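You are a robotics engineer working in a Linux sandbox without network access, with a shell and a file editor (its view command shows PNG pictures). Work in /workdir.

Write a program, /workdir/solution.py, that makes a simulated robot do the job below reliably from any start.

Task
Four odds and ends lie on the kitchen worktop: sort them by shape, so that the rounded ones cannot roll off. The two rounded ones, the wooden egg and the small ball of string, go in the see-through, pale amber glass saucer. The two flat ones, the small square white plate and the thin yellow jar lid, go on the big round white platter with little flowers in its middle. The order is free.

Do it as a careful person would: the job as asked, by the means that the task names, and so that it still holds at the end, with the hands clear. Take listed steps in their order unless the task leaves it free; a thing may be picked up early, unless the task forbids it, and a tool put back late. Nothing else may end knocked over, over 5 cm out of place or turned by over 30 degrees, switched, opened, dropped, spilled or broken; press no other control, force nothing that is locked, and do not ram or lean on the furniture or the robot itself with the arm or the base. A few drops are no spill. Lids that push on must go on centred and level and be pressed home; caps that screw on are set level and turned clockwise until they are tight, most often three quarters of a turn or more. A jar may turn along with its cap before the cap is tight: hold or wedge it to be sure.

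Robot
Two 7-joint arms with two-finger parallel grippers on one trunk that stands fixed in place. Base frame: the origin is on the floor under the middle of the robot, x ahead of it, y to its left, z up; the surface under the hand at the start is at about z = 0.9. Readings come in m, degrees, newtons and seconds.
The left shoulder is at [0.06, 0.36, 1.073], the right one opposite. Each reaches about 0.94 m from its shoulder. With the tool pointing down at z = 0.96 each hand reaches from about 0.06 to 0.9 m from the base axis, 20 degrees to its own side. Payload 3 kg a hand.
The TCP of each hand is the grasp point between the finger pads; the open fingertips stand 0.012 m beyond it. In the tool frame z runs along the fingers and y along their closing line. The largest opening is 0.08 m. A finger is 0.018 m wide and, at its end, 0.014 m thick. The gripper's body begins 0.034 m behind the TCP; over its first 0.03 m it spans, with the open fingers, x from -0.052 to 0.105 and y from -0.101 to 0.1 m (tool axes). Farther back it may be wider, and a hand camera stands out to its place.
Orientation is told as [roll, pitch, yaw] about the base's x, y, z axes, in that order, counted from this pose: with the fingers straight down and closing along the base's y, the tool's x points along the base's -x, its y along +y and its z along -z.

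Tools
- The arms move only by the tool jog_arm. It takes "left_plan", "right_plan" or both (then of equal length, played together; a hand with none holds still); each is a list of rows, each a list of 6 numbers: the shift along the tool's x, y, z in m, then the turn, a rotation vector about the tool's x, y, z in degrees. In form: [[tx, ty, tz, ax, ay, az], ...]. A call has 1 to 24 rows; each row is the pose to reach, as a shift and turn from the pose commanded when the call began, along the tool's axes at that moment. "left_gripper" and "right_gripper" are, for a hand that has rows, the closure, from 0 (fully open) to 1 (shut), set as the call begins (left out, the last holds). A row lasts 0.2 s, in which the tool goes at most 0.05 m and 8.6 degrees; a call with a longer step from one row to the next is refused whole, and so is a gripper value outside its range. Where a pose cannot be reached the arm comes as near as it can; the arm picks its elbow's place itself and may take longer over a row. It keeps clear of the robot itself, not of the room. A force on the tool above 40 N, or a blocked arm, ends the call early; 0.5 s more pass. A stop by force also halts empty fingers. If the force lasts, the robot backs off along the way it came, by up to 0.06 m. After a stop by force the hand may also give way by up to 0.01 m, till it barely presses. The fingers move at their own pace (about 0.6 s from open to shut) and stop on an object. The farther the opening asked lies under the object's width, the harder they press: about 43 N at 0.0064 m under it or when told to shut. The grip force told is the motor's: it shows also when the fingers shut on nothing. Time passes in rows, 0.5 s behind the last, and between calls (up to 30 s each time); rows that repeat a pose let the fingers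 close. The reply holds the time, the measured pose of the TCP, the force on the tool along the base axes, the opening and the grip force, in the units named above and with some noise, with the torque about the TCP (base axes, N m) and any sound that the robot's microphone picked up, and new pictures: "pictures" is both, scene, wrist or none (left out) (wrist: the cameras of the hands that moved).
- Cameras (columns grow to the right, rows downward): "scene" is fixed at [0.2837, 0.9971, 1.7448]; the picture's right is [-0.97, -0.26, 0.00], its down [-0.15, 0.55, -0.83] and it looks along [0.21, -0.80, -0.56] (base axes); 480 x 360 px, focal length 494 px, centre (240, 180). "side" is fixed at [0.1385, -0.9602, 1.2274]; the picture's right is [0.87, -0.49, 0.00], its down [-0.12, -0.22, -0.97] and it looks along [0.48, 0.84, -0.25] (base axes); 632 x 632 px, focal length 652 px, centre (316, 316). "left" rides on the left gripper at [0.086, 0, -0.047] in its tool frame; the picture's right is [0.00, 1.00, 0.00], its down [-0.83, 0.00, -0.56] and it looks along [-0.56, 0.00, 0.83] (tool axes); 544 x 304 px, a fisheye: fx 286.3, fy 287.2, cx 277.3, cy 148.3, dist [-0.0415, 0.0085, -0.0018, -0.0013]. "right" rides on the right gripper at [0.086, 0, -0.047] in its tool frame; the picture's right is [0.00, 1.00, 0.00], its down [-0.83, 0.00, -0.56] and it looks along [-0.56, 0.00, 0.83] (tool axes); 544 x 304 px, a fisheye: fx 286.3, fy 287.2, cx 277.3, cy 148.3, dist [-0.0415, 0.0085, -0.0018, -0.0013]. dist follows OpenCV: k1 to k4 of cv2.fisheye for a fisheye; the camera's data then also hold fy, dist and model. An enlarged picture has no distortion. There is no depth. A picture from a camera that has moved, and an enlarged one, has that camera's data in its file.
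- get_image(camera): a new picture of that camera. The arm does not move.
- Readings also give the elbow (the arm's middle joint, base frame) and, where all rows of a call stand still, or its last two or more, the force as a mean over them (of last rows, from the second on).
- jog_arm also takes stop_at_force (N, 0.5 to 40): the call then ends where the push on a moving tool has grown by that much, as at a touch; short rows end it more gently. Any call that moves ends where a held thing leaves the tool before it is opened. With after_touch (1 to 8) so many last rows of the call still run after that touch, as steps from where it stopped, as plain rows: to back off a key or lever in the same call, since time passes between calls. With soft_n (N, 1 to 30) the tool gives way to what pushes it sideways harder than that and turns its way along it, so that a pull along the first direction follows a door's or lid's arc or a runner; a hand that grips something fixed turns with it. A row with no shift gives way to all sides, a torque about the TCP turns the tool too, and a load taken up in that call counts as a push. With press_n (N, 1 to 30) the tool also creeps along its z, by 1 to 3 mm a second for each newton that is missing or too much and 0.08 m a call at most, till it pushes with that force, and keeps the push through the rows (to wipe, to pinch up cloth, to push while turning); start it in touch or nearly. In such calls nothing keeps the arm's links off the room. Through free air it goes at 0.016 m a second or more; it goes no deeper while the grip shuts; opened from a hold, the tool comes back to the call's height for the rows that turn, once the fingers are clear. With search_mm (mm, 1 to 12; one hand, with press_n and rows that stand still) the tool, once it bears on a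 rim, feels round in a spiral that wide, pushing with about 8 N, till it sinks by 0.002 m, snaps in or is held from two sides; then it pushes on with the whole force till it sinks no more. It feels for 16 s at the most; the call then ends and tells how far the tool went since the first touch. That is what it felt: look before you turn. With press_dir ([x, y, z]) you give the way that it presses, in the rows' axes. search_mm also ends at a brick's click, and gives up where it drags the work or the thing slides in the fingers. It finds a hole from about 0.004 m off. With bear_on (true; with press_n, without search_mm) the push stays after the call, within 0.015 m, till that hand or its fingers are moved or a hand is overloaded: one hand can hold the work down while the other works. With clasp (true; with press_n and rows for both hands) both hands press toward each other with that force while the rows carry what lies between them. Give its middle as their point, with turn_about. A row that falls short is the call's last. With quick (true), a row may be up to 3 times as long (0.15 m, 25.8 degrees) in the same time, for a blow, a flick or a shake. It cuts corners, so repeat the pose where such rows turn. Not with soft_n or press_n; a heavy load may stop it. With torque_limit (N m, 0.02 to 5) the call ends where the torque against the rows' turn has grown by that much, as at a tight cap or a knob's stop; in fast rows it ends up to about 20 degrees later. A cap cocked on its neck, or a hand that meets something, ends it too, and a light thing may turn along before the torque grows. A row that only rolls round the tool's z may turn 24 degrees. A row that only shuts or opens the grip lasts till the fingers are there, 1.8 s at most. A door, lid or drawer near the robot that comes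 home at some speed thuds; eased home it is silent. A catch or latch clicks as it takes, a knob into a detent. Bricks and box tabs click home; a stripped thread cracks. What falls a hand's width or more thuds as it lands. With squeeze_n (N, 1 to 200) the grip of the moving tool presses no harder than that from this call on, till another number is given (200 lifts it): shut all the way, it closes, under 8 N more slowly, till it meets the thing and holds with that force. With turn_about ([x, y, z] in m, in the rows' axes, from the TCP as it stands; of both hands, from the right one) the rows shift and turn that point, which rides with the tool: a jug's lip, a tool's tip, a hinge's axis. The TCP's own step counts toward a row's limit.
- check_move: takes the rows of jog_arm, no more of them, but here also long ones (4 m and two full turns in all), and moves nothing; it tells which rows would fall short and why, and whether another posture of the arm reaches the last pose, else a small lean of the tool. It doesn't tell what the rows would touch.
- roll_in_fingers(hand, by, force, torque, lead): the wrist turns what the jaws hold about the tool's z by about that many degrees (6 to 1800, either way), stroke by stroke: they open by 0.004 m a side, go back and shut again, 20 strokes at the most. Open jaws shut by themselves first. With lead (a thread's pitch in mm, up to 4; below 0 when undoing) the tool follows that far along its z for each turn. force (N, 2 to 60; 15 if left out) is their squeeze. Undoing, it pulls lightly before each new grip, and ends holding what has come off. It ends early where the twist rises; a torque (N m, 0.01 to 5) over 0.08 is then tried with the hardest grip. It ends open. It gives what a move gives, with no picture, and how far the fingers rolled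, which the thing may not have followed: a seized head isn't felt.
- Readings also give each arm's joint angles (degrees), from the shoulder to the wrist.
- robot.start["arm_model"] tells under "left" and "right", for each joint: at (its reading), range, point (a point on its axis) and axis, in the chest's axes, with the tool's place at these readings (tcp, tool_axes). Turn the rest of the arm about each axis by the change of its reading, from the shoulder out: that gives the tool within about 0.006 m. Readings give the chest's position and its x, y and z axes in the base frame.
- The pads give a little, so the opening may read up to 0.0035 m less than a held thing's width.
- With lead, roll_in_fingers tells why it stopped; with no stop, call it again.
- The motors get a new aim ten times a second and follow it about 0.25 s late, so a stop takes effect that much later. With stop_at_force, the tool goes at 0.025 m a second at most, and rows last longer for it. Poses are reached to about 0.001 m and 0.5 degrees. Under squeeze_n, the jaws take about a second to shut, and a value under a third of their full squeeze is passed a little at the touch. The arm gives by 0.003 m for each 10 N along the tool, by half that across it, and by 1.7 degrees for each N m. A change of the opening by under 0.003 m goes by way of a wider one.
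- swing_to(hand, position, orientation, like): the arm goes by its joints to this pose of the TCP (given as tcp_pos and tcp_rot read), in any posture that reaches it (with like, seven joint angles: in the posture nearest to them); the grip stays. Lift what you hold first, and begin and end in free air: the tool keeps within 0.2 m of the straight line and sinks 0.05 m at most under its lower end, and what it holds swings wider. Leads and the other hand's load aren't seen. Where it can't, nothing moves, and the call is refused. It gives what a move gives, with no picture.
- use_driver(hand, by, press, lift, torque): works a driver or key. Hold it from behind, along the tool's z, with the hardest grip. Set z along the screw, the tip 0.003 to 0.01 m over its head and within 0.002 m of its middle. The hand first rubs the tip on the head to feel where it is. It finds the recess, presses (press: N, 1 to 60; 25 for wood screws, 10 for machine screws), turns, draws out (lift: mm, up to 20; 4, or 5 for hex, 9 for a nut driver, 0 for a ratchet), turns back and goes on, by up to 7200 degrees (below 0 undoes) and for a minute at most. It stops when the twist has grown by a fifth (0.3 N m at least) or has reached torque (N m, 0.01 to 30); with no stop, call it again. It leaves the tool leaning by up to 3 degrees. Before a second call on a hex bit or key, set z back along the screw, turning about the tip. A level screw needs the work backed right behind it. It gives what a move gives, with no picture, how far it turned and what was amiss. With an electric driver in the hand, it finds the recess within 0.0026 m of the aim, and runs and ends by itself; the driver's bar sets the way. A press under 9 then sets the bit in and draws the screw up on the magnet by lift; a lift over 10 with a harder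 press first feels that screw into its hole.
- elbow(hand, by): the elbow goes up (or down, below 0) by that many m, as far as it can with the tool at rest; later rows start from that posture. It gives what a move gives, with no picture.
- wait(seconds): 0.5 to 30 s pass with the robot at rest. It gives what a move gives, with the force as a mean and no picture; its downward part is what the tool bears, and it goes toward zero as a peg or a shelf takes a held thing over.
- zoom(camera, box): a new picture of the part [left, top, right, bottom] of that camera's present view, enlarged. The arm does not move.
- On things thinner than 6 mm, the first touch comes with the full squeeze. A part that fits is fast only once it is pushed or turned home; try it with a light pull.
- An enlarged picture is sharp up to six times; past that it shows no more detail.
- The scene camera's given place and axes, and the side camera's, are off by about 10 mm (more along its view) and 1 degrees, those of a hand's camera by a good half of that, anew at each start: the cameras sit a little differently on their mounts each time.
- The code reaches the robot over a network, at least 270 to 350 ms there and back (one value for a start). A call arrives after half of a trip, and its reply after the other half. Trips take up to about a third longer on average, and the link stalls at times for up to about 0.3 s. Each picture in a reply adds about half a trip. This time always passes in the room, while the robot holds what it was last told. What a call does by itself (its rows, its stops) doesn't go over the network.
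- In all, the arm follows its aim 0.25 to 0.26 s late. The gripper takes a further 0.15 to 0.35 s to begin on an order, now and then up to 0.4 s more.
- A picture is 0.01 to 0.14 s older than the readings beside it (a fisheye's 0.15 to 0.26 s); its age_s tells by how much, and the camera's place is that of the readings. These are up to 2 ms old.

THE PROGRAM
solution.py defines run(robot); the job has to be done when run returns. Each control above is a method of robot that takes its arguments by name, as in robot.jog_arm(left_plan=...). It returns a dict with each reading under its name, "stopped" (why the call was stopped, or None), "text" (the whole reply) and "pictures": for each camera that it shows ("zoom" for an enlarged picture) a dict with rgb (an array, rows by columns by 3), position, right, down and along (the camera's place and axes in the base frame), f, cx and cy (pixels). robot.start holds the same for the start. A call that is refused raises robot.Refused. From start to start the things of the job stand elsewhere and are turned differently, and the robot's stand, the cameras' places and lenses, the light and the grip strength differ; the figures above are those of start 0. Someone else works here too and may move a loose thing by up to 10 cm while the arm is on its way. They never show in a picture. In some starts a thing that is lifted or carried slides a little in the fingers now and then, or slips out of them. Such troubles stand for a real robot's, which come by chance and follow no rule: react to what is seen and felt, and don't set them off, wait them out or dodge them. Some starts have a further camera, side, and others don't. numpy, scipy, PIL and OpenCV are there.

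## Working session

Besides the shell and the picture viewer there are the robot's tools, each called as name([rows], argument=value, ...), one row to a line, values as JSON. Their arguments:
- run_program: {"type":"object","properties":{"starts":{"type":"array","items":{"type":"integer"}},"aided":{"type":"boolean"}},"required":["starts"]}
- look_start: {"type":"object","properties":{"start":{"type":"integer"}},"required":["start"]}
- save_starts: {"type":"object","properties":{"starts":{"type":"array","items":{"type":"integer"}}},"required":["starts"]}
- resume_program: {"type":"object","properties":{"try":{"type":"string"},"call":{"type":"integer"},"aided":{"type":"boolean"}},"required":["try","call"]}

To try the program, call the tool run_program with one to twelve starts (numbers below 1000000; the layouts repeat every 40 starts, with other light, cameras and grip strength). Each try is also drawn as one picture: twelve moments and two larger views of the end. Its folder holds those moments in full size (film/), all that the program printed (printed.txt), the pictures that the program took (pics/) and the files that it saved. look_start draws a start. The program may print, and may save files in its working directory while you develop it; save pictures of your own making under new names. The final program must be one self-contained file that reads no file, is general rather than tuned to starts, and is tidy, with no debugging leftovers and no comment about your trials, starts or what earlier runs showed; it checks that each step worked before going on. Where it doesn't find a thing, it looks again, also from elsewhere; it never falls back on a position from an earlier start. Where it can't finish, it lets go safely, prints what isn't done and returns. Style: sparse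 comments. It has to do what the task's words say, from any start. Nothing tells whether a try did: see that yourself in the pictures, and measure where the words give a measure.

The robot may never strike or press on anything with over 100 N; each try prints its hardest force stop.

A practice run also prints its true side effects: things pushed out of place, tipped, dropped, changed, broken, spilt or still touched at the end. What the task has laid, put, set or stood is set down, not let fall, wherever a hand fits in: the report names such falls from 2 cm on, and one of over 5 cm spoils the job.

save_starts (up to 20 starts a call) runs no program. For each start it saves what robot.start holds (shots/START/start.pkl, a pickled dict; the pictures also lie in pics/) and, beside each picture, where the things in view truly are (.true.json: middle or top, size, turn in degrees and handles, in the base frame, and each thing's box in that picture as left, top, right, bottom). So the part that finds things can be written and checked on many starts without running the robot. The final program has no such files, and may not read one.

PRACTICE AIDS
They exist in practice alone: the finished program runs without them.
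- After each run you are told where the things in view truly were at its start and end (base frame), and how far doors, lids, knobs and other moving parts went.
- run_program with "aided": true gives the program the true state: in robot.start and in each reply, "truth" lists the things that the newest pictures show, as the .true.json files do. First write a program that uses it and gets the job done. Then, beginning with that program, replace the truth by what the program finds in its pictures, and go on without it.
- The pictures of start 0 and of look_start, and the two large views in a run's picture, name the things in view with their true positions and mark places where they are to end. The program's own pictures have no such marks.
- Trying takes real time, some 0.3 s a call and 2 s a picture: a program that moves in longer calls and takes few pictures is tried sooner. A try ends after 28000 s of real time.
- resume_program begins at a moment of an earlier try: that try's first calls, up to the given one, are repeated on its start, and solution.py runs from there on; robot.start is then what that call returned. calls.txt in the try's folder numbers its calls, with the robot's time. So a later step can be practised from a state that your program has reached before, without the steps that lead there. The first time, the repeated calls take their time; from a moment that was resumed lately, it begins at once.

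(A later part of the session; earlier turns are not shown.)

```bash
cd /workdir && cat src/e_job.py; cat dev/debug.py; cat dev/offline.py
```

```text
# ---------------------------------------------------------------------------------- planning

@dataclass
class Grasp:
    kind: Kind
    spot: np.ndarray
    pose: np.ndarray
    gap: float

    @property
    def release_gap(self):
        return self.gap if self.kind in FLAT else self.gap - 0.008

    def carried(self, feet, turns, lean_shares):
        """Hand poses and spots once the thing is turned by `turns` degrees and put at `feet`."""
        spin = np.exp(1j * np.radians(turns))
        offset = self.pose[:3] - self.spot[:3]
        aside, lean = complex(*offset[:2]) * spin, complex(*self.pose[4:]) * spin * lean_shares
        positions = feet + np.c_[aside.real, aside.imag, np.full(len(feet), offset[2])]
        return (np.c_[positions, self.pose[3] + turns, lean.real, lean.imag],
                np.c_[feet, self.spot[3] + np.radians(turns)])


def grasps(space, kind, spot, may_lean):
    """The ways to take a thing from above, best first; the square plate is pinched by its rim."""
    bearing, turn = space.arm.bearing(spot), np.degrees(spot[3])
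    step = {PLATE: 90, LID: 15}.get(kind, 7.5)
    yaws = (turn if len(kind.turns) > 1 else bearing) + np.arange(-450, 450, step)
    pitches = np.arange(-48, 49, 6) if may_lean else 0
    rolls, lifts = (0, 0.002) if kind in FLAT else (np.arange(-24, 25, 8), (0.002, 0.008))
    yaw, pitch, roll, height, offset = grid(yaws[abs(yaws - bearing) < 210], pitches, rolls, lifts,
                                            (0.0475, -0.0475) if kind is PLATE else 0.0)
    costs = abs(yaw - bearing) / 70 + abs(pitch) / 12 + abs(roll) / 4 + 400 * height
    if kind in FLAT:
        lean = np.radians(abs(pitch))
        height += kind.floor_height + FINGERTIP * np.cos(lean) + 0.0095 * np.sin(lean)
        gaps = np.full(len(yaw), 0.026 if kind is PLATE else FULL_GAP)
    else:
        askew = np.radians(yaw - turn) * (kind is EGG)
        height += kind.height / 2
        gaps = np.minimum(2 * extent(kind, askew + np.pi / 2) + 0.02, FULL_GAP)
        costs += 4 * abs(np.sin(2 * askew)) + 3 * np.sin(askew) ** 2
    aside = offset[:, None] * heading(np.radians(yaw + 90))
    poses = posed(spot[:3] + np.c_[aside, height], yaw, pitch, roll)
    return (Grasp(kind, spot, poses[i], gaps[i]) for i in space.approachable(poses, costs, gaps, -0.002))


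def settings(space, grasp, feet, place_costs):
    """(hand pose, spot) for the ways to set a grasped thing down at one of the feet, best first."""
    lean = np.linalg.norm(grasp.pose[4:])
    shares = 1 if grasp.kind in FLAT or not lean else (1, 0.6, 0.2)
    index, turns, shares = grid(np.arange(len(feet)), np.arange(-330, 331, 15), shares)
    poses, spots = grasp.carried(feet[index], turns, shares)
    costs = (place_costs(spots) + abs(turns) / 60 + abs(poses[:, 3] - space.arm.bearing(spots)) / 120
             + (1 - shares) * lean / (3 if grasp.kind is BALL else 8))
    return ((poses[i], spots[i]) for i in space.approachable(poses, costs, grasp.release_gap, 0.001))


def dish_settings(room, space, grasp):
    """On the dish's flat floor, clear of what lies there, or leaving room for what is to come."""
    kind, dish = grasp.kind, GOALS[grasp.kind]
    centre = room.spots[dish]
    others = [other for other in GOALS if other is not kind and room.holds(dish, other)]

    def place_costs(spots):
        rim = reach(kind, spots, centre)
        costs = 300 * np.maximum(0, rim.max(1) - dish.floor_radius - 0.004)
        if others:
            gap = np.min([gap_between(kind, spots, other, room.spots[other]) for other in others], 0)
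            costs += 400 * np.maximum(0, 0.012 - gap) + 15 * apart(spots, centre)
            costs[gap < 0] = np.inf
        else:
            nearer = unit(spots[:, :2] - centre[:2]) @ unit(space.arm.shoulder[:2] - centre[:2])
            costs += 250 * np.maximum(-0.005, rim.min(1)) + np.maximum(0, nearer)
        return np.where(rim.max(1) < dish.radius - 0.012, costs, np.inf)

    radii, angles = grid(np.linspace(0.2, 0.9, 8) * dish.floor_radius, ALL_ROUND[::3])
    places = centre[:2] + radii[:, None] * heading(angles)
    return settings(space, grasp, room.feet(kind, places), place_costs)


def free_settings(room, space, grasp, users):
    """On bare worktop near the thing, well inside its edges and within the users' reach."""
    size = extent(grasp.kind, ALL_ROUND).max()
    places, inside = room.worktop(0.005, 0.04)
    feet = room.feet(grasp.kind, places)
    around = cKDTree(space.points[:, :2], balanced_tree=False).query(places, distance_upper_bound=0.2)[0]
    usable = (feet[:, 2] == room.level) & (inside > size + 0.02) & (around > size + 0.012)
    for arm in users:
        usable &= (apart(feet, arm.shoulder) > 0.35) & (apart(feet, arm.shoulder) < 0.76)
    costs = (100 * np.maximum(0, size + 0.045 - around) + 100 * np.maximum(0, size + 0.05 - inside)
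             + 6 * apart(feet, grasp.spot))
    best = np.flatnonzero(usable)[np.argsort(costs[usable])]
    best = best[np.sort(thinned(feet[best], 0.02))][:40]
    return settings(space, grasp, feet[best], lambda spots: np.repeat(costs[best], len(spots) // max(len(best), 1)))


# ----------------------------------------------------------------------------------- the job

class Job:
    def __init__(self, robot):
        self.arms = [Arm(robot, side) for side in HANDS]
        self.room = Room()
        self.hints = {kind: [] for kind in (*DISHES, *GOALS)}
        self.setbacks = Counter()
        self.inspected, self.current, self.confirmed = set(), set(), set()

    # Moving

    def space(self, arm, *ignored):
        return Space(arm, self.room.obstacles(arm.held, *ignored), self.room.level)

    def travel(self, space, goal, onward=()):
        """Go to the goal if there is a clear way; tell whether there was."""
        way = space.route(goal, onward)
        if way:
            space.arm.follow(way, stride=0.016 if space.arm.held else 0.03)
        return bool(way)

    def park(self, arm):
        if not arm.parked and not self.travel(self.space(arm), arm.home):
            raise Setback(f"the {arm.side} arm has no clear way back")

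    def make_room(self, arm):
        for other in self.arms:
            if other is not arm:
                self.park(other)

    # Looking

    def scan(self, arm, base):
        """Take a stereo pair from here and from `base` further along the closing line."""
        first = arm.view()
        arm.follow([shifted(arm.pose, base * rotation(arm.pose)[:, 1])])
        views = [first, arm.view()]
        arm.mount.learn(views)
        self.room.add(Stereo(*views), np.vstack([a.limbs() for a in self.arms if a is not arm]))
        return views

    def scan_from(self, space, pose, base):
        side = base / 2 * rotation(pose)[:, 1]
        ends = np.array([shifted(pose, -side), shifted(pose, side)])
        if space.arm.reaches(ends, slack=1).all() and space.clearance(ends, space.arm.gap).min() > 0.015:
            self.make_room(space.arm)
            if self.travel(space, ends[0], ends[1:]):
                return self.scan(space.arm, base)
        return []

    def overview(self, arm, inward, pitch):
        yaw = inward * arm.mirror
        position = np.r_[arm.shoulder[:2] + 0.41 * heading(np.radians(yaw)), self.room.level + 0.28]
        return self.scan_from(self.space(arm), posed(position, yaw, pitch), 0.07)[:1]

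    def survey(self):
        """Map the worktop from above and note where each thing seems to be."""
        views = [self.scan(arm, -0.06 * arm.mirror)[0] for arm in self.arms]
        for arm in self.arms:
            views += self.overview(arm, 38, 10) + self.overview(arm, 4, -5)
        self.guess(views)
        for arm in sorted(self.arms, key=lambda a: apart(a.shoulder, self.middle())):
            if len(self.room.spots) < len(self.hints):
                views += self.overview(arm, -35, -5)
                self.guess(views)

    def middle(self):
        return np.mean([spot[:2] for spot in self.room.spots.values()] or [(0.6, 0.0)], 0)

    def reachable(self):
        places = self.room.worktop(0.03, 0.075)[0]
        return places[np.min([apart(places, arm.shoulder) for arm in self.arms], 0) < 0.95]

    def guess(self, views):
        places = self.reachable()
        for kind in self.hints:
            if kind not in self.room.spots:
                found = detect(kind, self.room.feet(kind, places), views, 12 if kind in (EGG, BALL) else 5)
                self.hints[kind] = [spot for value, spot in found if value > LIKELY]
                if found and found[0][0] > kind.sure:
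                    self.room.note(kind, self.hints[kind].pop(0))

    def look(self, target, size, angle=0):
        """A close stereo pair of a place, from `angle` degrees to the side if there is room."""
        swing, back, height, pitch = grid((0, 20, -20, 40, -40, 65, -65), (0, 0.04, 0.08, 0.12, 0.17, 0.23),
                                          (0.12, 0.15, 0.2), (0, 12))
        slant = np.degrees(np.arctan2(back + 0.086, height + 0.047))
        costs = (abs(swing - angle) / 20 + abs(slant - 33) / 6 + pitch / 12
                 + 25 * abs(height - min(0.11 + 0.6 * size, 0.2)))
        for arm in sorted(self.arms, key=lambda a: apart(target, a.shoulder) + 0.1 * a.parked):
            yaw, space = arm.bearing(target) + swing, self.space(arm)
            places = target[:2] - back[:, None] * heading(np.radians(yaw))
            poses = posed(np.c_[places, self.room.level + height], yaw, pitch)
            for i in islice(space.ranked(poses, costs, arm.gap, 0.02), 12):
                views = self.scan_from(space, poses[i], 0.05)
                if views:
                    return views
        return []

    def recognise(self, kind, views, near, radius):
        """The thing's spot in the views, or None; a fair likeness will do where it is known to be."""
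        known = self.room.spots.get(kind)
        for value, spot in detect(kind, self.room.feet(kind, disc(near, radius, 0.003)), views):
            if value > kind.sure or (value > LIKELY and known is not None and apart(spot, known) < 0.008):
                return spot
        return None

    def find(self, kind):
        """Locate a thing from close by: where it was, where it may be, then all over the worktop."""
        known = self.room.spots.get(kind)
        targets = ([] if known is None else [known, known]) + self.hints[kind][:3]
        middle, unseen = self.middle() if known is None else known, self.reachable()
        for attempt in range(16):
            if not len(unseen):
                break
            target = targets.pop(0) if targets else unseen[apart(unseen, middle).argmin()]
            views = self.look(target, kind.radius, (0, 40, -40)[(attempt + self.setbacks[kind]) % 3])
            spot = self.recognise(kind, views, target, 0.16)
            if spot is not None and apart(spot, target) > 0.06:
                self.room.note(kind, spot)
                views = self.look(spot, kind.radius)
                spot = self.recognise(kind, views, spot, 0.12)
            if spot is not None:
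                self.room.note(kind, spot)
                return views
            unseen = unseen[apart(unseen, target) > 0.13]
        raise Setback(f"the {kind.name} is nowhere to be seen")

    def inspect(self, dish):
        """Look at a dish and confirm which of its things lie in it."""
        things = [kind for kind in GOALS if GOALS[kind] is dish]
        self.confirmed -= set(things)
        views = self.find(dish)
        for kind in things:
            spot = self.recognise(kind, views, self.room.spots[dish], dish.radius - 0.015)
            if spot is not None:
                self.room.note(kind, spot)
                if self.room.holds(dish, kind):
                    self.confirmed.add(kind)
        self.inspected.add(dish)
        self.current.add(dish)

    # Choosing

    def destinations(self, space, grasp, helper):
        if not helper:
            return dish_settings(self.room, space, grasp)
        theirs = self.space(helper, grasp.kind)
        options = islice(free_settings(self.room, space, grasp, (space.arm, helper)), 200)
        return ((pose, spot) for pose, spot in options
                if next(grasps(theirs, grasp.kind, spot, may_lean=False), None))

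    def plans(self, kind):
        """(arm, grasp, helper); with a helper, the arm only brings the thing within its reach."""
        spot, dish = self.room.spots[kind], self.room.spots[GOALS[kind]]
        near, far = sorted(self.arms, key=lambda a: apart(dish, a.shoulder))
        direct = sorted(self.arms, key=lambda a: max(apart(spot, a.shoulder), apart(dish, a.shoulder)))
        for may_lean in (False, True) if kind in FLAT else (True,):
            for arm, helper in [(arm, None) for arm in direct] + [(far, near)]:
                if helper and next(grasps(self.space(helper, kind), kind, spot, may_lean=False), None):
                    continue
                space = self.space(arm, kind)
                for grasp in islice(grasps(space, kind, spot, may_lean), 10):
                    if next(self.destinations(space, grasp, helper), None):
                        yield arm, grasp, helper

    # Handling

    def check_hold(self, arm):
        low, high = {PLATE: (0.0015, 0.014), LID: (0.068, 0.0795)}.get(arm.held, (0.030, 0.064))
        if not low < arm.gap < high:
            raise Setback(f"the {arm.held.name} is not in the fingers")

    def pick(self, arm, grasp):
        """From above the thing: look once more, go down round it, grip and lift."""
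        kind, axes = grasp.kind, rotation(grasp.pose)
        spot = self.recognise(kind, [arm.view(WIDE_BOX)], grasp.spot, 0.11)
        if spot is not None:
            self.room.note(kind, spot)
        if spot is None or apart(spot, grasp.spot) > 0.01:
            raise Setback(f"the {kind.name} is no longer where it was")
        grasp.pose[:2] += spot[:2] - grasp.spot[:2]
        grasp.spot = np.r_[spot[:2], grasp.spot[2:]]
        self.current.clear()
        if kind in FLAT:
            self.straddle(arm, grasp)
        else:
            arm.settle(backed(grasp.pose, APPROACH)[:3], 0.002)
            arm.feel(grasp.pose[:3] - arm.measured[:3], creep=0.008)
            if (grasp.pose - arm.measured)[:3] @ axes[:, 2] > 0.006:
                raise Setback(f"the fingers met something above the {kind.name}")
        arm.grip(0)
        arm.held, arm.load = kind, (surface(kind, grasp.spot) - grasp.pose[:3]) @ axes
        self.check_hold(arm)
        arm.nudge(CARRY * axes[:, 2] / axes[2, 2])
        self.check_hold(arm)

    def straddle(self, arm, grasp):
        """Feel down to what a flat thing lies on; a finger that lands on the thing moves aside."""
        across = rotation(grasp.pose)[:, 1]
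        for aside in (0.0, 0.0013, -0.0013, 0.0026, -0.0026, 0.004, -0.004):
            arm.settle(grasp.pose[:3] + aside * across + UP * 0.016, 0.0006 if grasp.kind is LID else 0.002)
            arm.feel(UP * (grasp.pose[2] - 0.007 - arm.measured[2]))
            if arm.measured[2] < grasp.pose[2] + 0.0045:
                arm.nudge(UP * 0.001)
                return
            arm.nudge(UP * 0.005)
        raise Setback(f"the fingers do not get down round the {grasp.kind.name}")

    def hover(self, space, options):
        """Carry the thing over the first of the settings that has a clear way."""
        for pose, spot in islice(options, 12):
            above = shifted(pose, UP * (self.room.level + CARRY - spot[2]))
            if self.travel(space, above, [pose]):
                self.check_hold(space.arm)
                return pose, spot
        raise Setback(f"there is no clear way to set the {space.arm.held.name} down")

    def dish_stayed(self, arm, dish):
        """Look at the dish past the held thing; if it has been moved, note that, with its contents."""
        before = self.room.spots[dish]
        spot = self.recognise(dish, [arm.view(WIDE_BOX)], before, 0.12)
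        if spot is None or apart(spot, before) < 0.008:
            return True
        for kind in [kind for kind in GOALS if self.room.holds(dish, kind)] + [dish]:
            self.room.note(kind, self.room.spots[kind] + (spot - before) * [1, 1, 0, 0])
        return False

    def set_down(self, arm, grasp, pose, spot):
        arm.settle(np.r_[pose[:2], arm.measured[2]], 0.002)
        arm.feel(UP * (pose[2] - 0.01 - arm.measured[2]))
        self.check_hold(arm)
        if arm.measured[2] > pose[2] + 0.02:
            raise Setback(f"something is in the way under the {grasp.kind.name}")
        self.room.note(grasp.kind, spot)
        self.release(arm, grasp.release_gap)

    def release(self, arm, gap):
        arm.held = arm.load = None
        arm.grip(gap)
        arm.follow([backed(arm.pose, APPROACH)], stride=0.01)

    def let_go(self, arm, grasp):
        """After a setback: set down what is still held, and get the open hand clear."""
        if arm.held:
            arm.grip(0)
        if arm.held and arm.gap > 0.0015:
            try:
                arm.nudge(UP * max(0.0, grasp.pose[2] + CARRY - arm.pose[2]))
                space = self.space(arm)
                self.set_down(arm, grasp, *self.hover(space, free_settings(self.room, space, grasp, [arm])))
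                return
            except Setback:
                if arm.held and arm.gap > 0.0015:
                    arm.feel(UP * (grasp.pose[2] - 0.01 - arm.measured[2]))
        if arm.held:
            self.room.note(arm.held, np.r_[arm.measured[:2], grasp.spot[2:]])
        arm.held = arm.load = None
        if arm.pose[2] < grasp.pose[2] + APPROACH / 2:
            self.release(arm, grasp.gap)

    def transfer(self, kind):
        """Take a thing to its dish or, if no arm can do that alone, to where the other arm can."""
        dish = GOALS[kind]
        self.find(kind)
        if self.room.holds(dish, kind):
            self.inspect(dish)
            if kind in self.confirmed:
                return
        for arm, grasp, helper in islice(self.plans(kind), 10):
            self.make_room(arm)
            if abs(arm.gap - grasp.gap) > 0.002:
                arm.grip(grasp.gap)
            if self.travel(self.space(arm), backed(grasp.pose, APPROACH), [grasp.pose]):
                break
        else:
            raise Setback(f"there is no way to take the {kind.name}")
        try:
            self.pick(arm, grasp)
            for _ in range(3):
                space = self.space(arm)
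                pose, spot = self.hover(space, self.destinations(space, grasp, helper))
                if helper or self.dish_stayed(arm, dish):
                    break
            self.set_down(arm, grasp, pose, spot)
        except Setback:
            self.let_go(arm, grasp)
            raise
        if not helper:
            self.inspect(dish)
            if kind not in self.confirmed:
                raise Setback(f"the {kind.name} is not seen in its place")

    def work(self):
        self.survey()
        for _ in range(40):
            left = [kind for kind in GOALS if kind not in self.confirmed and self.setbacks[kind] < 6]
            unchecked = [dish for dish in DISHES if dish not in self.current and self.setbacks[dish] < 2]
            if left:
                kind = min(left, key=lambda k: self.setbacks[k] // 2)
                kind = kind if GOALS[kind] in self.inspected else GOALS[kind]
            elif unchecked:
                kind = unchecked[0]
            else:
                return
            try:
                (self.inspect if kind in DISHES else self.transfer)(kind)
            except Setback as trouble:
                print(f"Setback: {trouble}.")
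                self.setbacks[kind] += 1
                if kind in DISHES:
                    self.setbacks.update({thing: 3 for thing in GOALS if GOALS[thing] is kind})


def run(robot):
    job = Job(robot)
    for step in (job.work, *(lambda arm=arm: job.park(arm) for arm in job.arms)):
        try:
            step()
        except (Setback, robot.Refused) as trouble:
            print(f"Stopped: {trouble}.")
    for kind, dish in GOALS.items():
        if kind in job.confirmed:
            print(f"Done: the {kind.name} lies in its place, the {dish.name}.")
        else:
            print(f"NOT done: the {kind.name} is not seen in its place, the {dish.name}.")

# ---- development wrapper
import pickle as _pk, time as _time, traceback as _tb
_LOG=[]; _TXT=[]; _STATES=[]
def _say(*a):
    _TXT.append(' '.join(str(x) for x in a))
_r=lambda a,n=3:np.round(np.asarray(a,float),n).tolist()
_JOB=[None]; _SPY=[None]
def _truth(kind):
    N={EGG:'darning egg',BALL:'small ball of kitchen string',LID:'spare jar lid',PLATE:'pulp tray',SAUCER:'amber glass saucer',PLATTER:'floral cake platter'}
    return _TRUE.get(N[kind])
_TRUE={}
class _Spy:
    def __init__(s,robot): s._r=robot; s.start=robot.start; s.Refused=robot.Refused; s.n=0; s.t=0; s._see(robot.start)
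    def _see(s,r):
        for t in r.get('truth',[]) or []: _TRUE[t['name']]=t
    def __getattr__(s,name):
        f=getattr(s._r,name)
        def g(**k):
            s.n+=1
            try: r=f(**k)
            except s.Refused as e: _say('REFUSED',name,str(e)[:200]); raise
            s._see(r); s.t=r.get('t',s.t)
            if name=='check_move' and 'short' in r['text']: _say('  check:',r['text'][:170])
            if name=='jog_arm':
                h='left' if 'left_plan' in k else 'right'
                o={a[-7:]:round(b,2) for a,b in k.items() if 'plan' not in a and a!='squeeze_n'}
                extra=[l for l in r['text'].split('\n') if not l.startswith(('left_','right_','chest','t:','left joints','right joints','stopped in','stops so far'))]
                st=(r['stopped'] or '')
                if 'as much as was asked' in st: st=st[11:17]+' TOUCH'
                _say(f"   #{s.n} t{s.t} {h[0]} n{len(k[h+'_plan'])}",r[h+'_tcp_pos'],r[h+'_tcp_rot'],'gap',r[h+'_finger_gap'],r[h+'_grasp_force'],'F',r[h+'_contact_force'],o or '',st[:200])
                if extra: _say('  EXTRA',s.n,extra)
            return r
        return g
_view0=Arm.view
def _view(self,box=NORMAL_BOX):
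    v=_view0(self,box); v.id=len(_LOG)
    _LOG.append(dict(png=cv2.imencode('.png',v.rgb)[1],f=v.f,middle=v.middle,axes=v.given_axes,origin=v.given_origin,open=np.packbits(v.open),hand=self.side,call=self.robot.n,truth=dict(_TRUE),shift=self.mount.shift,turn=self.mount.turn))
    return v
Arm.view=_view
_DET=[]
_detect0=detect
def detect(kind,feet,views,count=6):
    t=_time.process_time(); found=_detect0(kind,feet,views,count); T=_truth(kind)
    uniq=[]
    for v,s in found:
        if all(apart(s,u)>0.01 for _,u in uniq): uniq.append((v,s))
    _DET.append(dict(kind=kind.name,views=[v.id for v in views],centre=feet.mean(0),radius=apart(feet,feet.mean(0)).max(),found=uniq,truth=T,level=_JOB[0].room.level,spots={k.name:s for k,s in _JOB[0].room.spots.items()},mounts=[(v.mount.shift,v.mount.turn) for v in views]))
    e='' if T is None or not uniq else f"err {_r((uniq[0][1][:2]-T['centre'][:2])*1000,0)}"
    _say(f"  detect {kind.name.split()[-1]} v{[v.id for v in views]}",' | '.join(f"{v:.2f} {_r(s[:2])}" for v,s in uniq[:2]),'tint',_r(tint(kind,uniq[0][1],views)[1:],2) if uniq else '',e,f'{_time.process_time()-t:.1f}s')
    return found
def _state(tag):
    j=_JOB[0]
    _STATES.append(dict(tag=tag,call=_SPY[0].n,raised=np.float32(j.room.raised),level=j.room.level,history=[(k.name,s) for k,s in j.room.history],poses=[a.pose for a in j.arms],gaps=[a.gap for a in j.arms]))
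def _wrap(cls,name,fmt):
    f=getattr(cls,name)
    def g(self,*a,**k):
        _say(name,f'@{_SPY[0].n} t{_SPY[0].t}',fmt(self,*a,**k))
        try: return f(self,*a,**k)
        except Setback as e:
            if not getattr(e,'said',0):
                _say('SETBACK',e); e.said=1
                if len(_STATES)<8: _state(str(e))
            raise
    setattr(cls,name,g)
_wrap(Job,'transfer',lambda s,k:k.name+f' level {s.room.level:.4f} '+' '.join(f"{a.side[0]}{_r(a.mount.shift*1000,1)}" for a in s.arms))
_wrap(Job,'inspect',lambda s,k:k.name)
_wrap(Job,'pick',lambda s,a,g:f"{a.side} {g.kind.name} {_r(g.pose[:3])} {_r(g.pose[3:],0)} gap {g.gap:.3f} clear {s.space(a,g.kind).clearance(g.pose[None],g.gap)[0]:.3f}")
_wrap(Job,'set_down',lambda s,a,g,p,sp:f"{_r(p[:3])} {_r(p[3:],0)} spot {_r(sp)} clear {s.space(a).clearance(p[None],g.release_gap)[0]:.3f}")
_wrap(Job,'let_go',lambda s,*a:'')
_init0=Job.__init__
def _init(self,robot): _init0(self,robot); _JOB[0]=self
Job.__init__=_init
_run0=run
def run(robot):
    spy=_SPY[0]=_Spy(robot); t=_time.process_time()
    try: _run0(spy)
    except Exception: _say(_tb.format_exc()); print(_tb.format_exc()[-700:])
    j=_JOB[0]
    _say('END cpu',round(_time.process_time()-t),'views',len(_LOG),'calls',spy.n,'t',spy.t)
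    open('trace.txt','w').write('\n'.join(_TXT)+'\n')
    _pk.dump(dict(views=_LOG,det=_DET,states=_STATES,raised=np.float32(j.room.raised),clutter=np.float32(j.room.clutter()),level=j.room.level,mounts={a.side:(a.mount.shift,a.mount.turn) for a in j.arms}),open('log.pkl','wb'))
import sys,pickle,time,glob,types
sys.path.insert(0,'/workdir/dev')
import numpy as np
from common import load,kitchen
def module():
    m=types.ModuleType('sol'); sys.modules['sol']=m
    exec(compile(''.join(open(f).read() for f in sorted(glob.glob('/workdir/src/*.py'))),'sol','exec'),m.__dict__)
    return m
S=module()
KIND=dict(egg=S.EGG,ball=S.BALL,lid=S.LID,tray=S.PLATE,saucer=S.SAUCER,platter=S.PLATTER)
class Fake:
    class Refused(Exception): pass
    def __init__(s,start): s.start=start
    def check_move(s,**k): return dict(text='every row is in reach')
def job(start,cloud='/workdir/runs/007_start0/log.pkl'):
    d,T,O=load(start)
    a,R,t=kitchen(T)
    J=S.Job(Fake(d))
    c=pickle.load(open(cloud,'rb'))['clutter'].astype(float)
    c[:,:2]=c[:,:2]@R.T+t
    J.room.raised=c
    g=np.mgrid[0.52:1.13:0.004,-0.8:0.8:0.004].reshape(2,-1).T
    J.room.points=np.c_[g@R.T+t,np.full(len(g),0.9)]
    for k in ('platter','saucer','tray','lid','ball','egg'):
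        J.room.note(KIND[k],np.r_[T[k]['centre'][:2],0.9,np.radians(T[k]['yaw'])])
    return J,T
import cv2
def views(run,mounts=None):
    "rebuild the logged views with fresh mounts"
    L=pickle.load(open(f'/workdir/runs/{run}/log.pkl','rb'))
    M=mounts or {h:S.Mount() for h in S.HANDS}
    V=[]
    for i,v in enumerate(L['views']):
        rgb=cv2.imdecode(v['png'],1); a=v['axes']
        w=S.View(dict(rgb=rgb,f=v['f'],cx=v['middle'].real+.5,cy=v['middle'].imag+.5,right=a[:,0],down=a[:,1],along=a[:,2],position=v['origin']),M[v['hand']],[])
        w.open=np.unpackbits(v['open'])[:w.open.size].reshape(w.open.shape)>0
        w.hand,w.truth,w.id,w.call=v['hand'],v['truth'],i,v['call']
        V.append(w)
    return L,V,M
def pairs(V):
    i=0
    while i+1<len(V):
        if V[i].f>200 and V[i+1].f>200: yield V[i],V[i+1]; i+=2
        else: i+=1
def plot(c,spots,name,extra=None):
    img=np.full((750,1700,3),255,np.uint8)
    c=c[np.argsort(c[:,2])]
    cols=cv2.applyColorMap(np.uint8(np.clip((c[:,2:]-0.9)/0.25*255,0,255)),cv2.COLORMAP_JET)[:,0].tolist()
    for p,col in zip(c,cols): cv2.circle(img,(int((0.85-p[1])*1000),int((1.2-p[0])*1000)),2,col,-1)
    for k,s in spots.items():
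        f=S.footprint(k,s); cv2.polylines(img,[np.int32(np.c_[(0.85-f[:,1])*1000,(1.2-f[:,0])*1000])],True,(0,0,0),1)
    cv2.imwrite(name,cv2.resize(img,None,fx=.7,fy=.7,interpolation=cv2.INTER_AREA))
```

```bash
cd /workdir && ls runs && cat dev/show.py && grep -v "^   #" runs/008_start1/trace.txt | cut -c1-150 | sed -n 1,140p
```

```text
003_start0
004_start0
005_start0
005_start1
005_start39
006_start0
007_start0
008_start1
008_start10
008_start2
"python3 dev/show.py RUN out.png [-c CROP] ids... : logged views with detections (green best, red others) and truth (blue)"
import sys; sys.path.insert(0,'/workdir/dev')
from offline import *
run,out=sys.argv[1:3]; args=sys.argv[3:]; size=400
if args[0]=='-s': size=int(args[1]); args=args[2:]
L,V,M=views(run); K={k.name:k for k in KIND.values()}
ims=[]
for a in args:
    i=int(a.rstrip('n')); v=V[i]; v.mount.shift,v.mount.turn=L['views'][i]['shift'],L['views'][i]['turn']
    im=cv2.resize(v.rgb[...,::-1],None,fx=2,fy=2,interpolation=cv2.INTER_CUBIC)
    for d in L['det']:
        if i in d['views'] and len(d['views'])<3 and not a.endswith('n'):
            v.mount.shift,v.mount.turn=d['mounts'][0]
            for n,(val,s) in enumerate(d['found'][:2]):
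                if val<0.25: continue
                px,_=v.project(S.outline(K[d['kind']],s[None],v.origin,48)[0]); px=px*2+.5+.5j
                col=(0,255,0) if n==0 else (0,0,255)
                for p in px: cv2.circle(im,(int(p.real),int(p.imag)),2,col,-1)
                cv2.putText(im,f"{d['kind'].split()[-1]} {val:.2f}",(int(px[12*n].real),int(px[12*n].imag)),0,0.9,col,2)
    cv2.putText(im,str(i),(10,40),0,1.3,(255,255,0),3)
    ims.append(cv2.resize(im,(size,size),interpolation=cv2.INTER_AREA))
n=min(len(ims),max(1,1600//size))
while len(ims)%n: ims.append(ims[0]*0)
cv2.imwrite(out,np.vstack([np.hstack(ims[i:i+n]) for i in range(0,len(ims),n)]))
  detect platter v[0, 2, 4, 6, 8, 10] 0.61 [0.795, 0.196] tint [-0.06, -0.04] err [-5.0, 1.0] 1.5s
  detect saucer v[0, 2, 4, 6, 8, 10] 0.67 [0.383, 0.469] | 0.49 [0.395, 0.459] tint [0.07, 0.06] err [1.0, 2.0] 0.9s
  detect plate v[0, 2, 4, 6, 8, 10] 0.65 [0.573, 0.277] | 0.47 [0.56, 0.261] tint [-0.06, -0.1] err [-0.0, 1.0] 11.3s
  detect lid v[0, 2, 4, 6, 8, 10] 0.64 [0.321, 0.637] | 0.06 [0.457, 0.348] tint [0.42, 0.01] err [6.0, -1.0] 1.3s
  detect egg v[0, 2, 4, 6, 8, 10] 0.63 [0.454, 0.339] | 0.40 [0.323, 0.621] tint [0.1, 0.1] err [4.0, 3.0] 8.2s
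  detect string v[0, 2, 4, 6, 8, 10] 0.53 [0.708, 0.43] | 0.31 [0.689, -0.279] tint [0.09, 0.08] err [-3.0, 2.0] 2.1s
inspect @30 t43.4 platter
  detect platter v[12, 13] 0.81 [0.798, 0.197] | 0.37 [0.695, 0.12] tint [-0.05, -0.04] err [-2.0, 2.0] 0.4s
  detect plate v[12, 13] 0.33 [0.924, 0.2] | 0.27 [0.904, 0.232] tint [0.01, -0.05] err [351.0, -76.0] 1.5s
  detect lid v[12, 13] -0.08 [0.918, 0.193] | -0.09 [0.903, 0.211] tint [0.02, -0.02] err [603.0, -445.0] 0.3s
transfer @37 t80.0 square plate level 0.9023 l[2.7, -0.1, 3.5] r[0.5, 3.0, 0.4]
  detect plate v[14, 15] 0.78 [0.573, 0.278] | 0.44 [0.561, 0.261] tint [-0.08, -0.08] err [-0.0, 2.0] 2.1s
pick @45 t98.5 left square plate [0.606, 0.311, 0.92] [-45.0, 0.0, 0.0] gap 0.026 clear 0.025
  detect plate v[16] 0.72 [0.573, 0.277] | 0.54 [0.608, 0.164] tint [-0.05, -0.08] err [0.0, 1.0] 0.6s
  detect platter v[17] 0.71 [0.802, 0.196] | 0.44 [0.719, 0.13] tint [-0.09, 0.03] err [2.0, 1.0] 0.2s
set_down @54 t115.9 [0.798, 0.206, 0.926] [-0.0, 0.0, 0.0] spot [0.798, 0.158, 0.907, 1.57] clear 0.025
inspect @57 t124.5 platter
  detect platter v[18, 19] 0.82 [0.798, 0.196] | 0.39 [0.707, 0.099] tint [-0.04, -0.1] err [-2.0, 1.0] 0.3s
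  detect plate v[18, 19] 0.71 [0.802, 0.16] | 0.62 [0.79, 0.161] tint [-0.04, -0.05] err [4.0, 1.0] 1.5s
  detect lid v[18, 19] -0.01 [0.81, 0.163] | -0.02 [0.904, 0.147] tint [-0.03, -0.06] err [495.0, -475.0] 0.3s
transfer @62 t129.5 yellow lid level 0.9007 l[1.7, -1.1, 4.7] r[0.5, 3.0, 0.4]
  detect lid v[20, 21] 0.89 [0.315, 0.639] | 0.02 [0.349, 0.474] tint [0.43, 0.02] err [0.0, 1.0] 0.6s
pick @70 t148.4 left yellow lid [0.315, 0.639, 0.914] [48.0, 0.0, 0.0] gap 0.080 clear 0.025
  detect lid v[22] 0.78 [0.315, 0.639] | -0.10 [0.365, 0.578] tint [0.43, 0.01] err [-0.0, 1.0] 0.3s
  detect platter v[23] 0.66 [0.801, 0.192] | 0.59 [0.803, 0.207] tint [0.0, 0.0] err [1.0, -3.0] 0.2s
set_down @81 t173.1 [0.798, 0.254, 0.92] [93.0, 0.0, 0.0] spot [0.798, 0.254, 0.906, 0.785] clear 0.015
inspect @84 t181.1 platter
  detect platter v[24, 25] 0.83 [0.798, 0.196] | 0.34 [0.72, 0.113] tint [-0.04, -0.06] err [-2.0, 1.0] 0.5s
  detect plate v[24, 25] 0.72 [0.802, 0.16] | 0.63 [0.79, 0.161] tint [-0.04, -0.06] err [4.0, 1.0] 1.7s
  detect lid v[24, 25] 0.82 [0.799, 0.256] | -0.00 [0.907, 0.175] tint [0.49, 0.16] err [1.0, 2.0] 0.3s
inspect @90 t190.9 glass saucer
  detect saucer v[26, 27] 0.69 [0.382, 0.468] | 0.47 [0.389, 0.458] tint [0.03, 0.05] err [0.0, 1.0] 0.5s
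  detect egg v[26, 27] 0.19 [0.35, 0.454] | 0.14 [0.35, 0.469] tint [0.01, -0.04] err [-100.0, 118.0] 0.6s
  detect string v[26, 27] 0.29 [0.351, 0.473] | 0.22 [0.332, 0.458] tint [0.02, -0.04] err [-360.0, 45.0] 0.5s
transfer @95 t201.9 wooden egg level 0.9005 l[1.5, -1.2, 4.7] r[0.5, 3.0, 0.4]
  detect egg v[28, 29] 0.79 [0.452, 0.337] | 0.31 [0.571, 0.39] tint [0.16, 0.02] err [2.0, 1.0] 1.8s
pick @103 t219.1 left wooden egg [0.452, 0.337, 0.922] [43.0, 0.0, 0.0] gap 0.061 clear 0.018
  detect egg v[30] 0.72 [0.384, 0.398] | 0.69 [0.45, 0.335] tint [0.05, 0.02] err [-66.0, 62.0] 0.6s
SETBACK the wooden egg is no longer where it was
let_go @104 t219.1 
transfer @104 t219.1 wooden egg level 0.9004 l[1.5, -1.2, 4.7] r[0.5, 3.0, 0.4]
  detect egg v[31, 32] 0.83 [0.451, 0.337] | 0.33 [0.313, 0.28] tint [0.09, 0.07] err [1.0, 1.0] 2.1s
  detect egg v[33, 34] 0.75 [0.452, 0.337] | 0.42 [0.565, 0.39] tint [0.17, -0.0] err [2.0, 1.0] 1.4s
pick @116 t241.2 left wooden egg [0.452, 0.337, 0.922] [45.0, 0.0, 0.0] gap 0.061 clear 0.019
  detect egg v[35] 0.74 [0.383, 0.404] | 0.71 [0.45, 0.335] tint [0.05, 0.02] err [-67.0, 68.0] 0.7s
SETBACK the wooden egg is no longer where it was
let_go @117 t241.2 
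transfer @117 t241.2 ball of string level 0.9004 l[1.5, -1.2, 4.7] r[0.5, 3.0, 0.4]
  detect string v[36, 37] 0.75 [0.709, 0.429] | 0.26 [0.685, 0.27] tint [0.09, 0.01] err [-2.0, 1.0] 0.8s
pick @125 t255.3 left ball of string [0.709, 0.429, 0.923] [6.0, 0.0, 0.0] gap 0.059 clear 0.025
  detect string v[38] 0.70 [0.671, 0.356] | 0.34 [0.776, 0.383] tint [0.09, 0.09] err [-0.0, 3.0] 0.5s
SETBACK the ball of string is no longer where it was
let_go @126 t255.3 
transfer @126 t255.3 ball of string level 0.9003 l[1.5, -1.2, 4.7] r[0.5, 3.0, 0.4]
  detect string v[39, 40] 0.72 [0.67, 0.353] | 0.29 [0.741, 0.356] tint [0.07, 0.05] err [-1.0, 0.0] 0.8s
pick @133 t268.4 left ball of string [0.67, 0.353, 0.923] [-16.0, 0.0, 0.0] gap 0.059 clear 0.023
  detect string v[41] 0.68 [0.671, 0.355] | 0.46 [0.69, 0.284] tint [0.07, 0.08] err [-0.0, 2.0] 0.5s
  detect saucer v[42] 0.65 [0.383, 0.468] | 0.38 [0.397, 0.468] tint [0.08, 0.05] err [1.0, 1.0] 0.2s
set_down @140 t282.8 [0.405, 0.478, 0.928] [29.0, 0.0, 0.0] spot [0.405, 0.478, 0.905, 0.785] clear 0.010
inspect @143 t291.0 glass saucer
  detect saucer v[43, 44] 0.72 [0.382, 0.468] | 0.47 [0.389, 0.457] tint [0.04, 0.06] err [0.0, 1.0] 0.4s
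  detect egg v[43, 44] 0.18 [0.35, 0.455] | 0.18 [0.356, 0.483] tint [0.02, -0.05] err [-100.0, 119.0] 0.7s
  detect string v[43, 44] 0.65 [0.405, 0.479] | 0.31 [0.429, 0.492] tint [0.04, -0.03] err [-0.0, 1.0] 0.6s
transfer @148 t295.6 wooden egg level 0.9002 l[1.5, -1.2, 4.7] r[0.5, 3.0, 0.4]
  detect egg v[45, 46] 0.78 [0.451, 0.336] | 0.46 [0.52, 0.434] tint [0.08, 0.19] err [1.0, 0.0] 1.9s
  detect egg v[47, 48] 0.81 [0.452, 0.337] | 0.24 [0.384, 0.403] tint [0.15, 0.02] err [2.0, 1.0] 1.3s
pick @161 t321.8 left wooden egg [0.452, 0.337, 0.922] [43.0, 0.0, 0.0] gap 0.061 clear 0.018
  detect egg v[49] 0.70 [0.451, 0.337] | 0.61 [0.384, 0.404] tint [0.14, 0.05] err [1.0, 1.0] 0.7s
  detect saucer v[50] 0.68 [0.382, 0.468] | 0.37 [0.387, 0.453] tint [0.0, 0.0] err [0.0, 1.0] 0.2s
set_down @168 t334.5 [0.359, 0.459, 0.927] [28.0, 0.0, 0.0] spot [0.359, 0.459, 0.905, 0.485] clear 0.009
inspect @171 t342.9 glass saucer
  detect saucer v[51, 52] 0.73 [0.383, 0.468] | 0.46 [0.389, 0.457] tint [0.06, 0.1] err [1.0, 1.0] 0.3s
  detect egg v[51, 52] 0.29 [0.406, 0.423] | 0.27 [0.358, 0.459] tint [0.05, 0.0] err [48.0, -36.0] 0.5s
  detect string v[51, 52] 0.64 [0.356, 0.457] | 0.38 [0.414, 0.481] tint [0.1, -0.06] err [-49.0, -21.0] 0.6s
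SETBACK the wooden egg is not seen in its place
transfer @176 t347.5 wooden egg level 0.9002 l[1.5, -1.2, 4.7] r[0.5, 3.0, 0.4]
  detect egg v[53, 54] 0.40 [0.414, 0.479] | 0.32 [0.358, 0.459] tint [0.01, 0.14] err [56.0, 20.0] 1.7s
inspect @181 t354.4 glass saucer
  detect saucer v[55, 56] 0.71 [0.382, 0.468] | 0.49 [0.389, 0.457] tint [0.02, 0.13] err [0.0, 1.0] 0.4s
  detect egg v[55, 56] 0.28 [0.406, 0.423] | 0.20 [0.359, 0.459] tint [0.03, 0.01] err [48.0, -36.0] 0.8s
  detect string v[55, 56] 0.52 [0.356, 0.458] | 0.37 [0.413, 0.482] tint [0.15, -0.13] err [-49.0, -20.0] 0.5s
pick @189 t369.5 left wooden egg [0.358, 0.459, 0.927] [37.0, 0.0, 0.0] gap 0.061 clear 0.006
  detect egg v[57] 0.52 [0.413, 0.48] | 0.48 [0.357, 0.458] tint [0.01, 0.21] err [55.0, 21.0] 0.6s
  detect saucer v[58] 0.74 [0.386, 0.476] | 0.43 [0.401, 0.464] tint [0.01, 0.15] err [1.0, 1.0] 0.2s
  detect saucer v[59] 0.68 [0.389, 0.483] | 0.43 [0.4, 0.484] tint [0.08, 0.18] err [0.0, 1.0] 0.1s
set_down @199 t384.8 [0.409, 0.486, 0.927] [22.0, 0.0, 0.0] spot [0.409, 0.486, 0.905, 0.388] clear 0.010
SETBACK something is in the way under the wooden egg
let_go @200 t386.8 
set_down @204 t394.1 [0.308, 0.612, 0.922] [37.0, 0.0, 0.0] spot [0.308, 0.612, 0.9, 0.649] clear 0.025
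SETBACK something is in the way under the wooden egg
transfer @208 t401.9 wooden egg level 0.9001 l[1.5, -1.2, 4.7] r[0.5, 3.0, 0.4]
  detect egg v[60, 61] 0.48 [0.335, 0.614] | 0.32 [0.18, 0.531] tint [0.06, 0.2] err [0.0, 10.0] 1.4s
  detect egg v[62, 63] 0.38 [0.353, 0.618] | 0.36 [0.334, 0.554] tint [0.11, 0.02] err [18.0, 14.0] 1.8s
  detect egg v[64, 65] 0.33 [0.568, 0.391] | 0.18 [0.316, 0.381] tint [-0.02, 0.07] err [233.0, -213.0] 1.7s
  detect egg v[66, 67] 0.53 [0.334, 0.613] | 0.29 [0.341, 0.547] tint [0.03, 0.31] err [-1.0, 9.0] 1.8s
  detect egg v[68, 69] 0.33 [0.409, 0.616] | 0.26 [0.386, 0.63] tint [0.03, -0.0] err [74.0, 12.0] 1.6s
  detect egg v[70, 71] 0.54 [0.153, 0.745] | 0.27 [0.34, 0.614] tint [0.1, 0.29] err [-182.0, 141.0] 1.4s
  detect egg v[72, 73] 0.56 [0.339, 0.62] | 0.41 [0.352, 0.533] tint [0.0, 0.19] err [4.0, 16.0] 1.4s
  detect egg v[74, 75] 0.49 [0.346, 0.59] | 0.36 [0.165, 0.773] tint [0.16, -0.08] err [11.0, -14.0] 1.5s
  detect egg v[76, 77] 0.53 [0.334, 0.613] | 0.19 [0.346, 0.604] tint [0.05, 0.13] err [-1.0, 9.0] 1.6s
  detect egg v[78, 79] 0.71 [0.331, 0.606] | 0.46 [0.321, 0.6] tint [0.04, 0.26] err [-4.0, 2.0] 1.9s
  detect egg v[80, 81] 0.55 [0.339, 0.607] | 0.52 [0.337, 0.619] tint [0.1, 0.07] err [4.0, 3.0] 1.0s
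  detect egg v[82, 83] 0.37 [0.402, 0.642] | 0.36 [0.553, 0.571] tint [-0.05, 0.2] err [67.0, 38.0] 1.8s
  detect egg v[84, 85] 0.36 [0.507, 0.596] | 0.34 [0.387, 0.548] tint [0.02, 0.24] err [172.0, -8.0] 1.9s
  detect egg v[86, 87] 0.51 [0.228, 0.848] | 0.46 [0.252, 0.833] tint [0.2, 0.01] err [-107.0, 244.0] 1.9s
  detect egg v[88, 89] 0.36 [0.515, 0.697] | 0.35 [0.536, 0.718] tint [0.03, 0.26] err [180.0, 93.0] 1.4s
  detect egg v[90, 91] 0.38 [0.587, 0.553] | 0.32 [0.549, 0.569] tint [0.06, 0.12] err [252.0, -51.0] 2.0s
  detect egg v[92, 93] 0.36 [0.565, 0.637] | 0.29 [0.62, 0.627] tint [-0.01, 0.06] err [230.0, 33.0] 1.8s
SETBACK the wooden egg is nowhere to be seen
transfer @293 t559.5 wooden egg level 0.9001 l[1.5, -1.2, 4.7] r[0.5, 3.0, 0.4]
  detect egg v[94, 95] 0.47 [0.349, 0.608] | 0.32 [0.335, 0.627] tint [0.08, 0.01] err [14.0, 4.0] 2.1s
  detect egg v[96, 97] 0.54 [0.34, 0.607] | 0.45 [0.342, 0.625] tint [0.12, 0.06] err [5.0, 3.0] 2.0s
  detect egg v[98, 99] 0.33 [0.332, 0.277] | 0.30 [0.39, 0.218] tint [-0.01, 0.03] err [-3.0, -327.0] 1.7s
  detect egg v[100, 101] 0.27 [0.35, 0.599] | 0.18 [0.387, 0.63] tint [0.11, -0.08] err [15.0, -5.0] 2.0s
  detect egg v[102, 103] 0.56 [0.341, 0.608] | 0.43 [0.253, 0.475] tint [0.06, 0.03] err [6.0, 4.0] 2.0s
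pick @321 t616.1 left wooden egg [0.341, 0.608, 0.922] [55.0, 0.0, 0.0] gap 0.071 clear 0.015
  detect egg v[104] 0.58 [0.335, 0.616] | 0.54 [0.389, 0.635] tint [0.13, 0.03] err [-0.0, 12.0] 0.6s
SETBACK the wooden egg is no longer where it was
let_go @322 t616.1 
inspect @322 t616.1 platter
  detect platter v[105, 106] 0.80 [0.8, 0.197] | 0.41 [0.793, 0.182] tint [-0.04, -0.05] err [0.0, 2.0] 0.4s
  detect plate v[105, 106] 0.71 [0.802, 0.159] | 0.62 [0.79, 0.16] tint [-0.04, -0.06] err [4.0, 0.0] 1.6s
  detect lid v[105, 106] 0.83 [0.799, 0.256] | -0.01 [0.907, 0.159] tint [0.5, 0.15] err [1.0, 2.0] 0.3s
inspect @327 t625.1 glass saucer
  detect saucer v[107, 108] 0.67 [0.376, 0.589] | -0.51 [0.268, 0.374] tint [0.02, 0.18] err [0.0, 1.0] 0.4s
  detect saucer v[109, 110] 0.75 [0.376, 0.589] | 0.27 [0.402, 0.59] tint [0.07, 0.11] err [0.0, 1.0] 0.4s
  detect egg v[109, 110] 0.56 [0.339, 0.604] | 0.51 [0.338, 0.617] tint [0.06, 0.15] err [4.0, 0.0] 0.7s
  detect string v[109, 110] 0.27 [0.337, 0.616] | 0.21 [0.362, 0.562] tint [0.12, 0.09] err [-38.0, -11.0] 0.5s
transfer @337 t642.2 ball of string level 0.9001 l[1.5, -1.2, 4.7] r[0.5, 3.0, 0.4]
  detect string v[111, 112] 0.43 [0.376, 0.631] | 0.38 [0.379, 0.551] tint [0.04, 0.12] err [1.0, 4.0] 1.1s
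  detect string v[113, 114] 0.38 [0.376, 0.628] | 0.32 [0.333, 0.615] tint [0.07, -0.07] err [1.0, 1.0] 0.8s
inspect @347 t658.1 glass saucer
  detect saucer v[115, 116] 0.73 [0.378, 0.59] | 0.25 [0.452, 0.446] tint [0.02, 0.14] err [2.0, 2.0] 0.4s
  detect egg v[115, 116] 0.58 [0.339, 0.604] | 0.54 [0.338, 0.617] tint [0.05, 0.15] err [4.0, -0.0] 0.6s
  detect string v[115, 116] 0.22 [0.361, 0.562] | 0.17 [0.337, 0.616] tint [0.04, -0.09] err [-14.0, -65.0] 0.6s
pick @355 t674.9 left ball of string [0.376, 0.628, 0.928] [63.0, 7.0, 14.0] gap 0.059 clear 0.009
  detect string v[117] 0.57 [0.377, 0.63] | 0.28 [0.358, 0.597] tint [0.06, 0.03] err [2.0, 3.0] 0.4s
  detect saucer v[118] 0.68 [0.377, 0.589] | 0.28 [0.456, 0.513] tint [0.01, 0.18] err [1.0, 1.0] 0.2s
set_down @362 t688.5 [0.396, 0.608, 0.928] [18.0, 15.0, 5.0] spot [0.396, 0.608, 0.905, -0.785] clear 0.016
inspect @365 t697.1 glass saucer
```

```bash
cd /workdir && python3 dev/show.py 008_start1 view/a1.png -s 400 28 30 43 49 50 51 53 55
```

```text
(no output)
```

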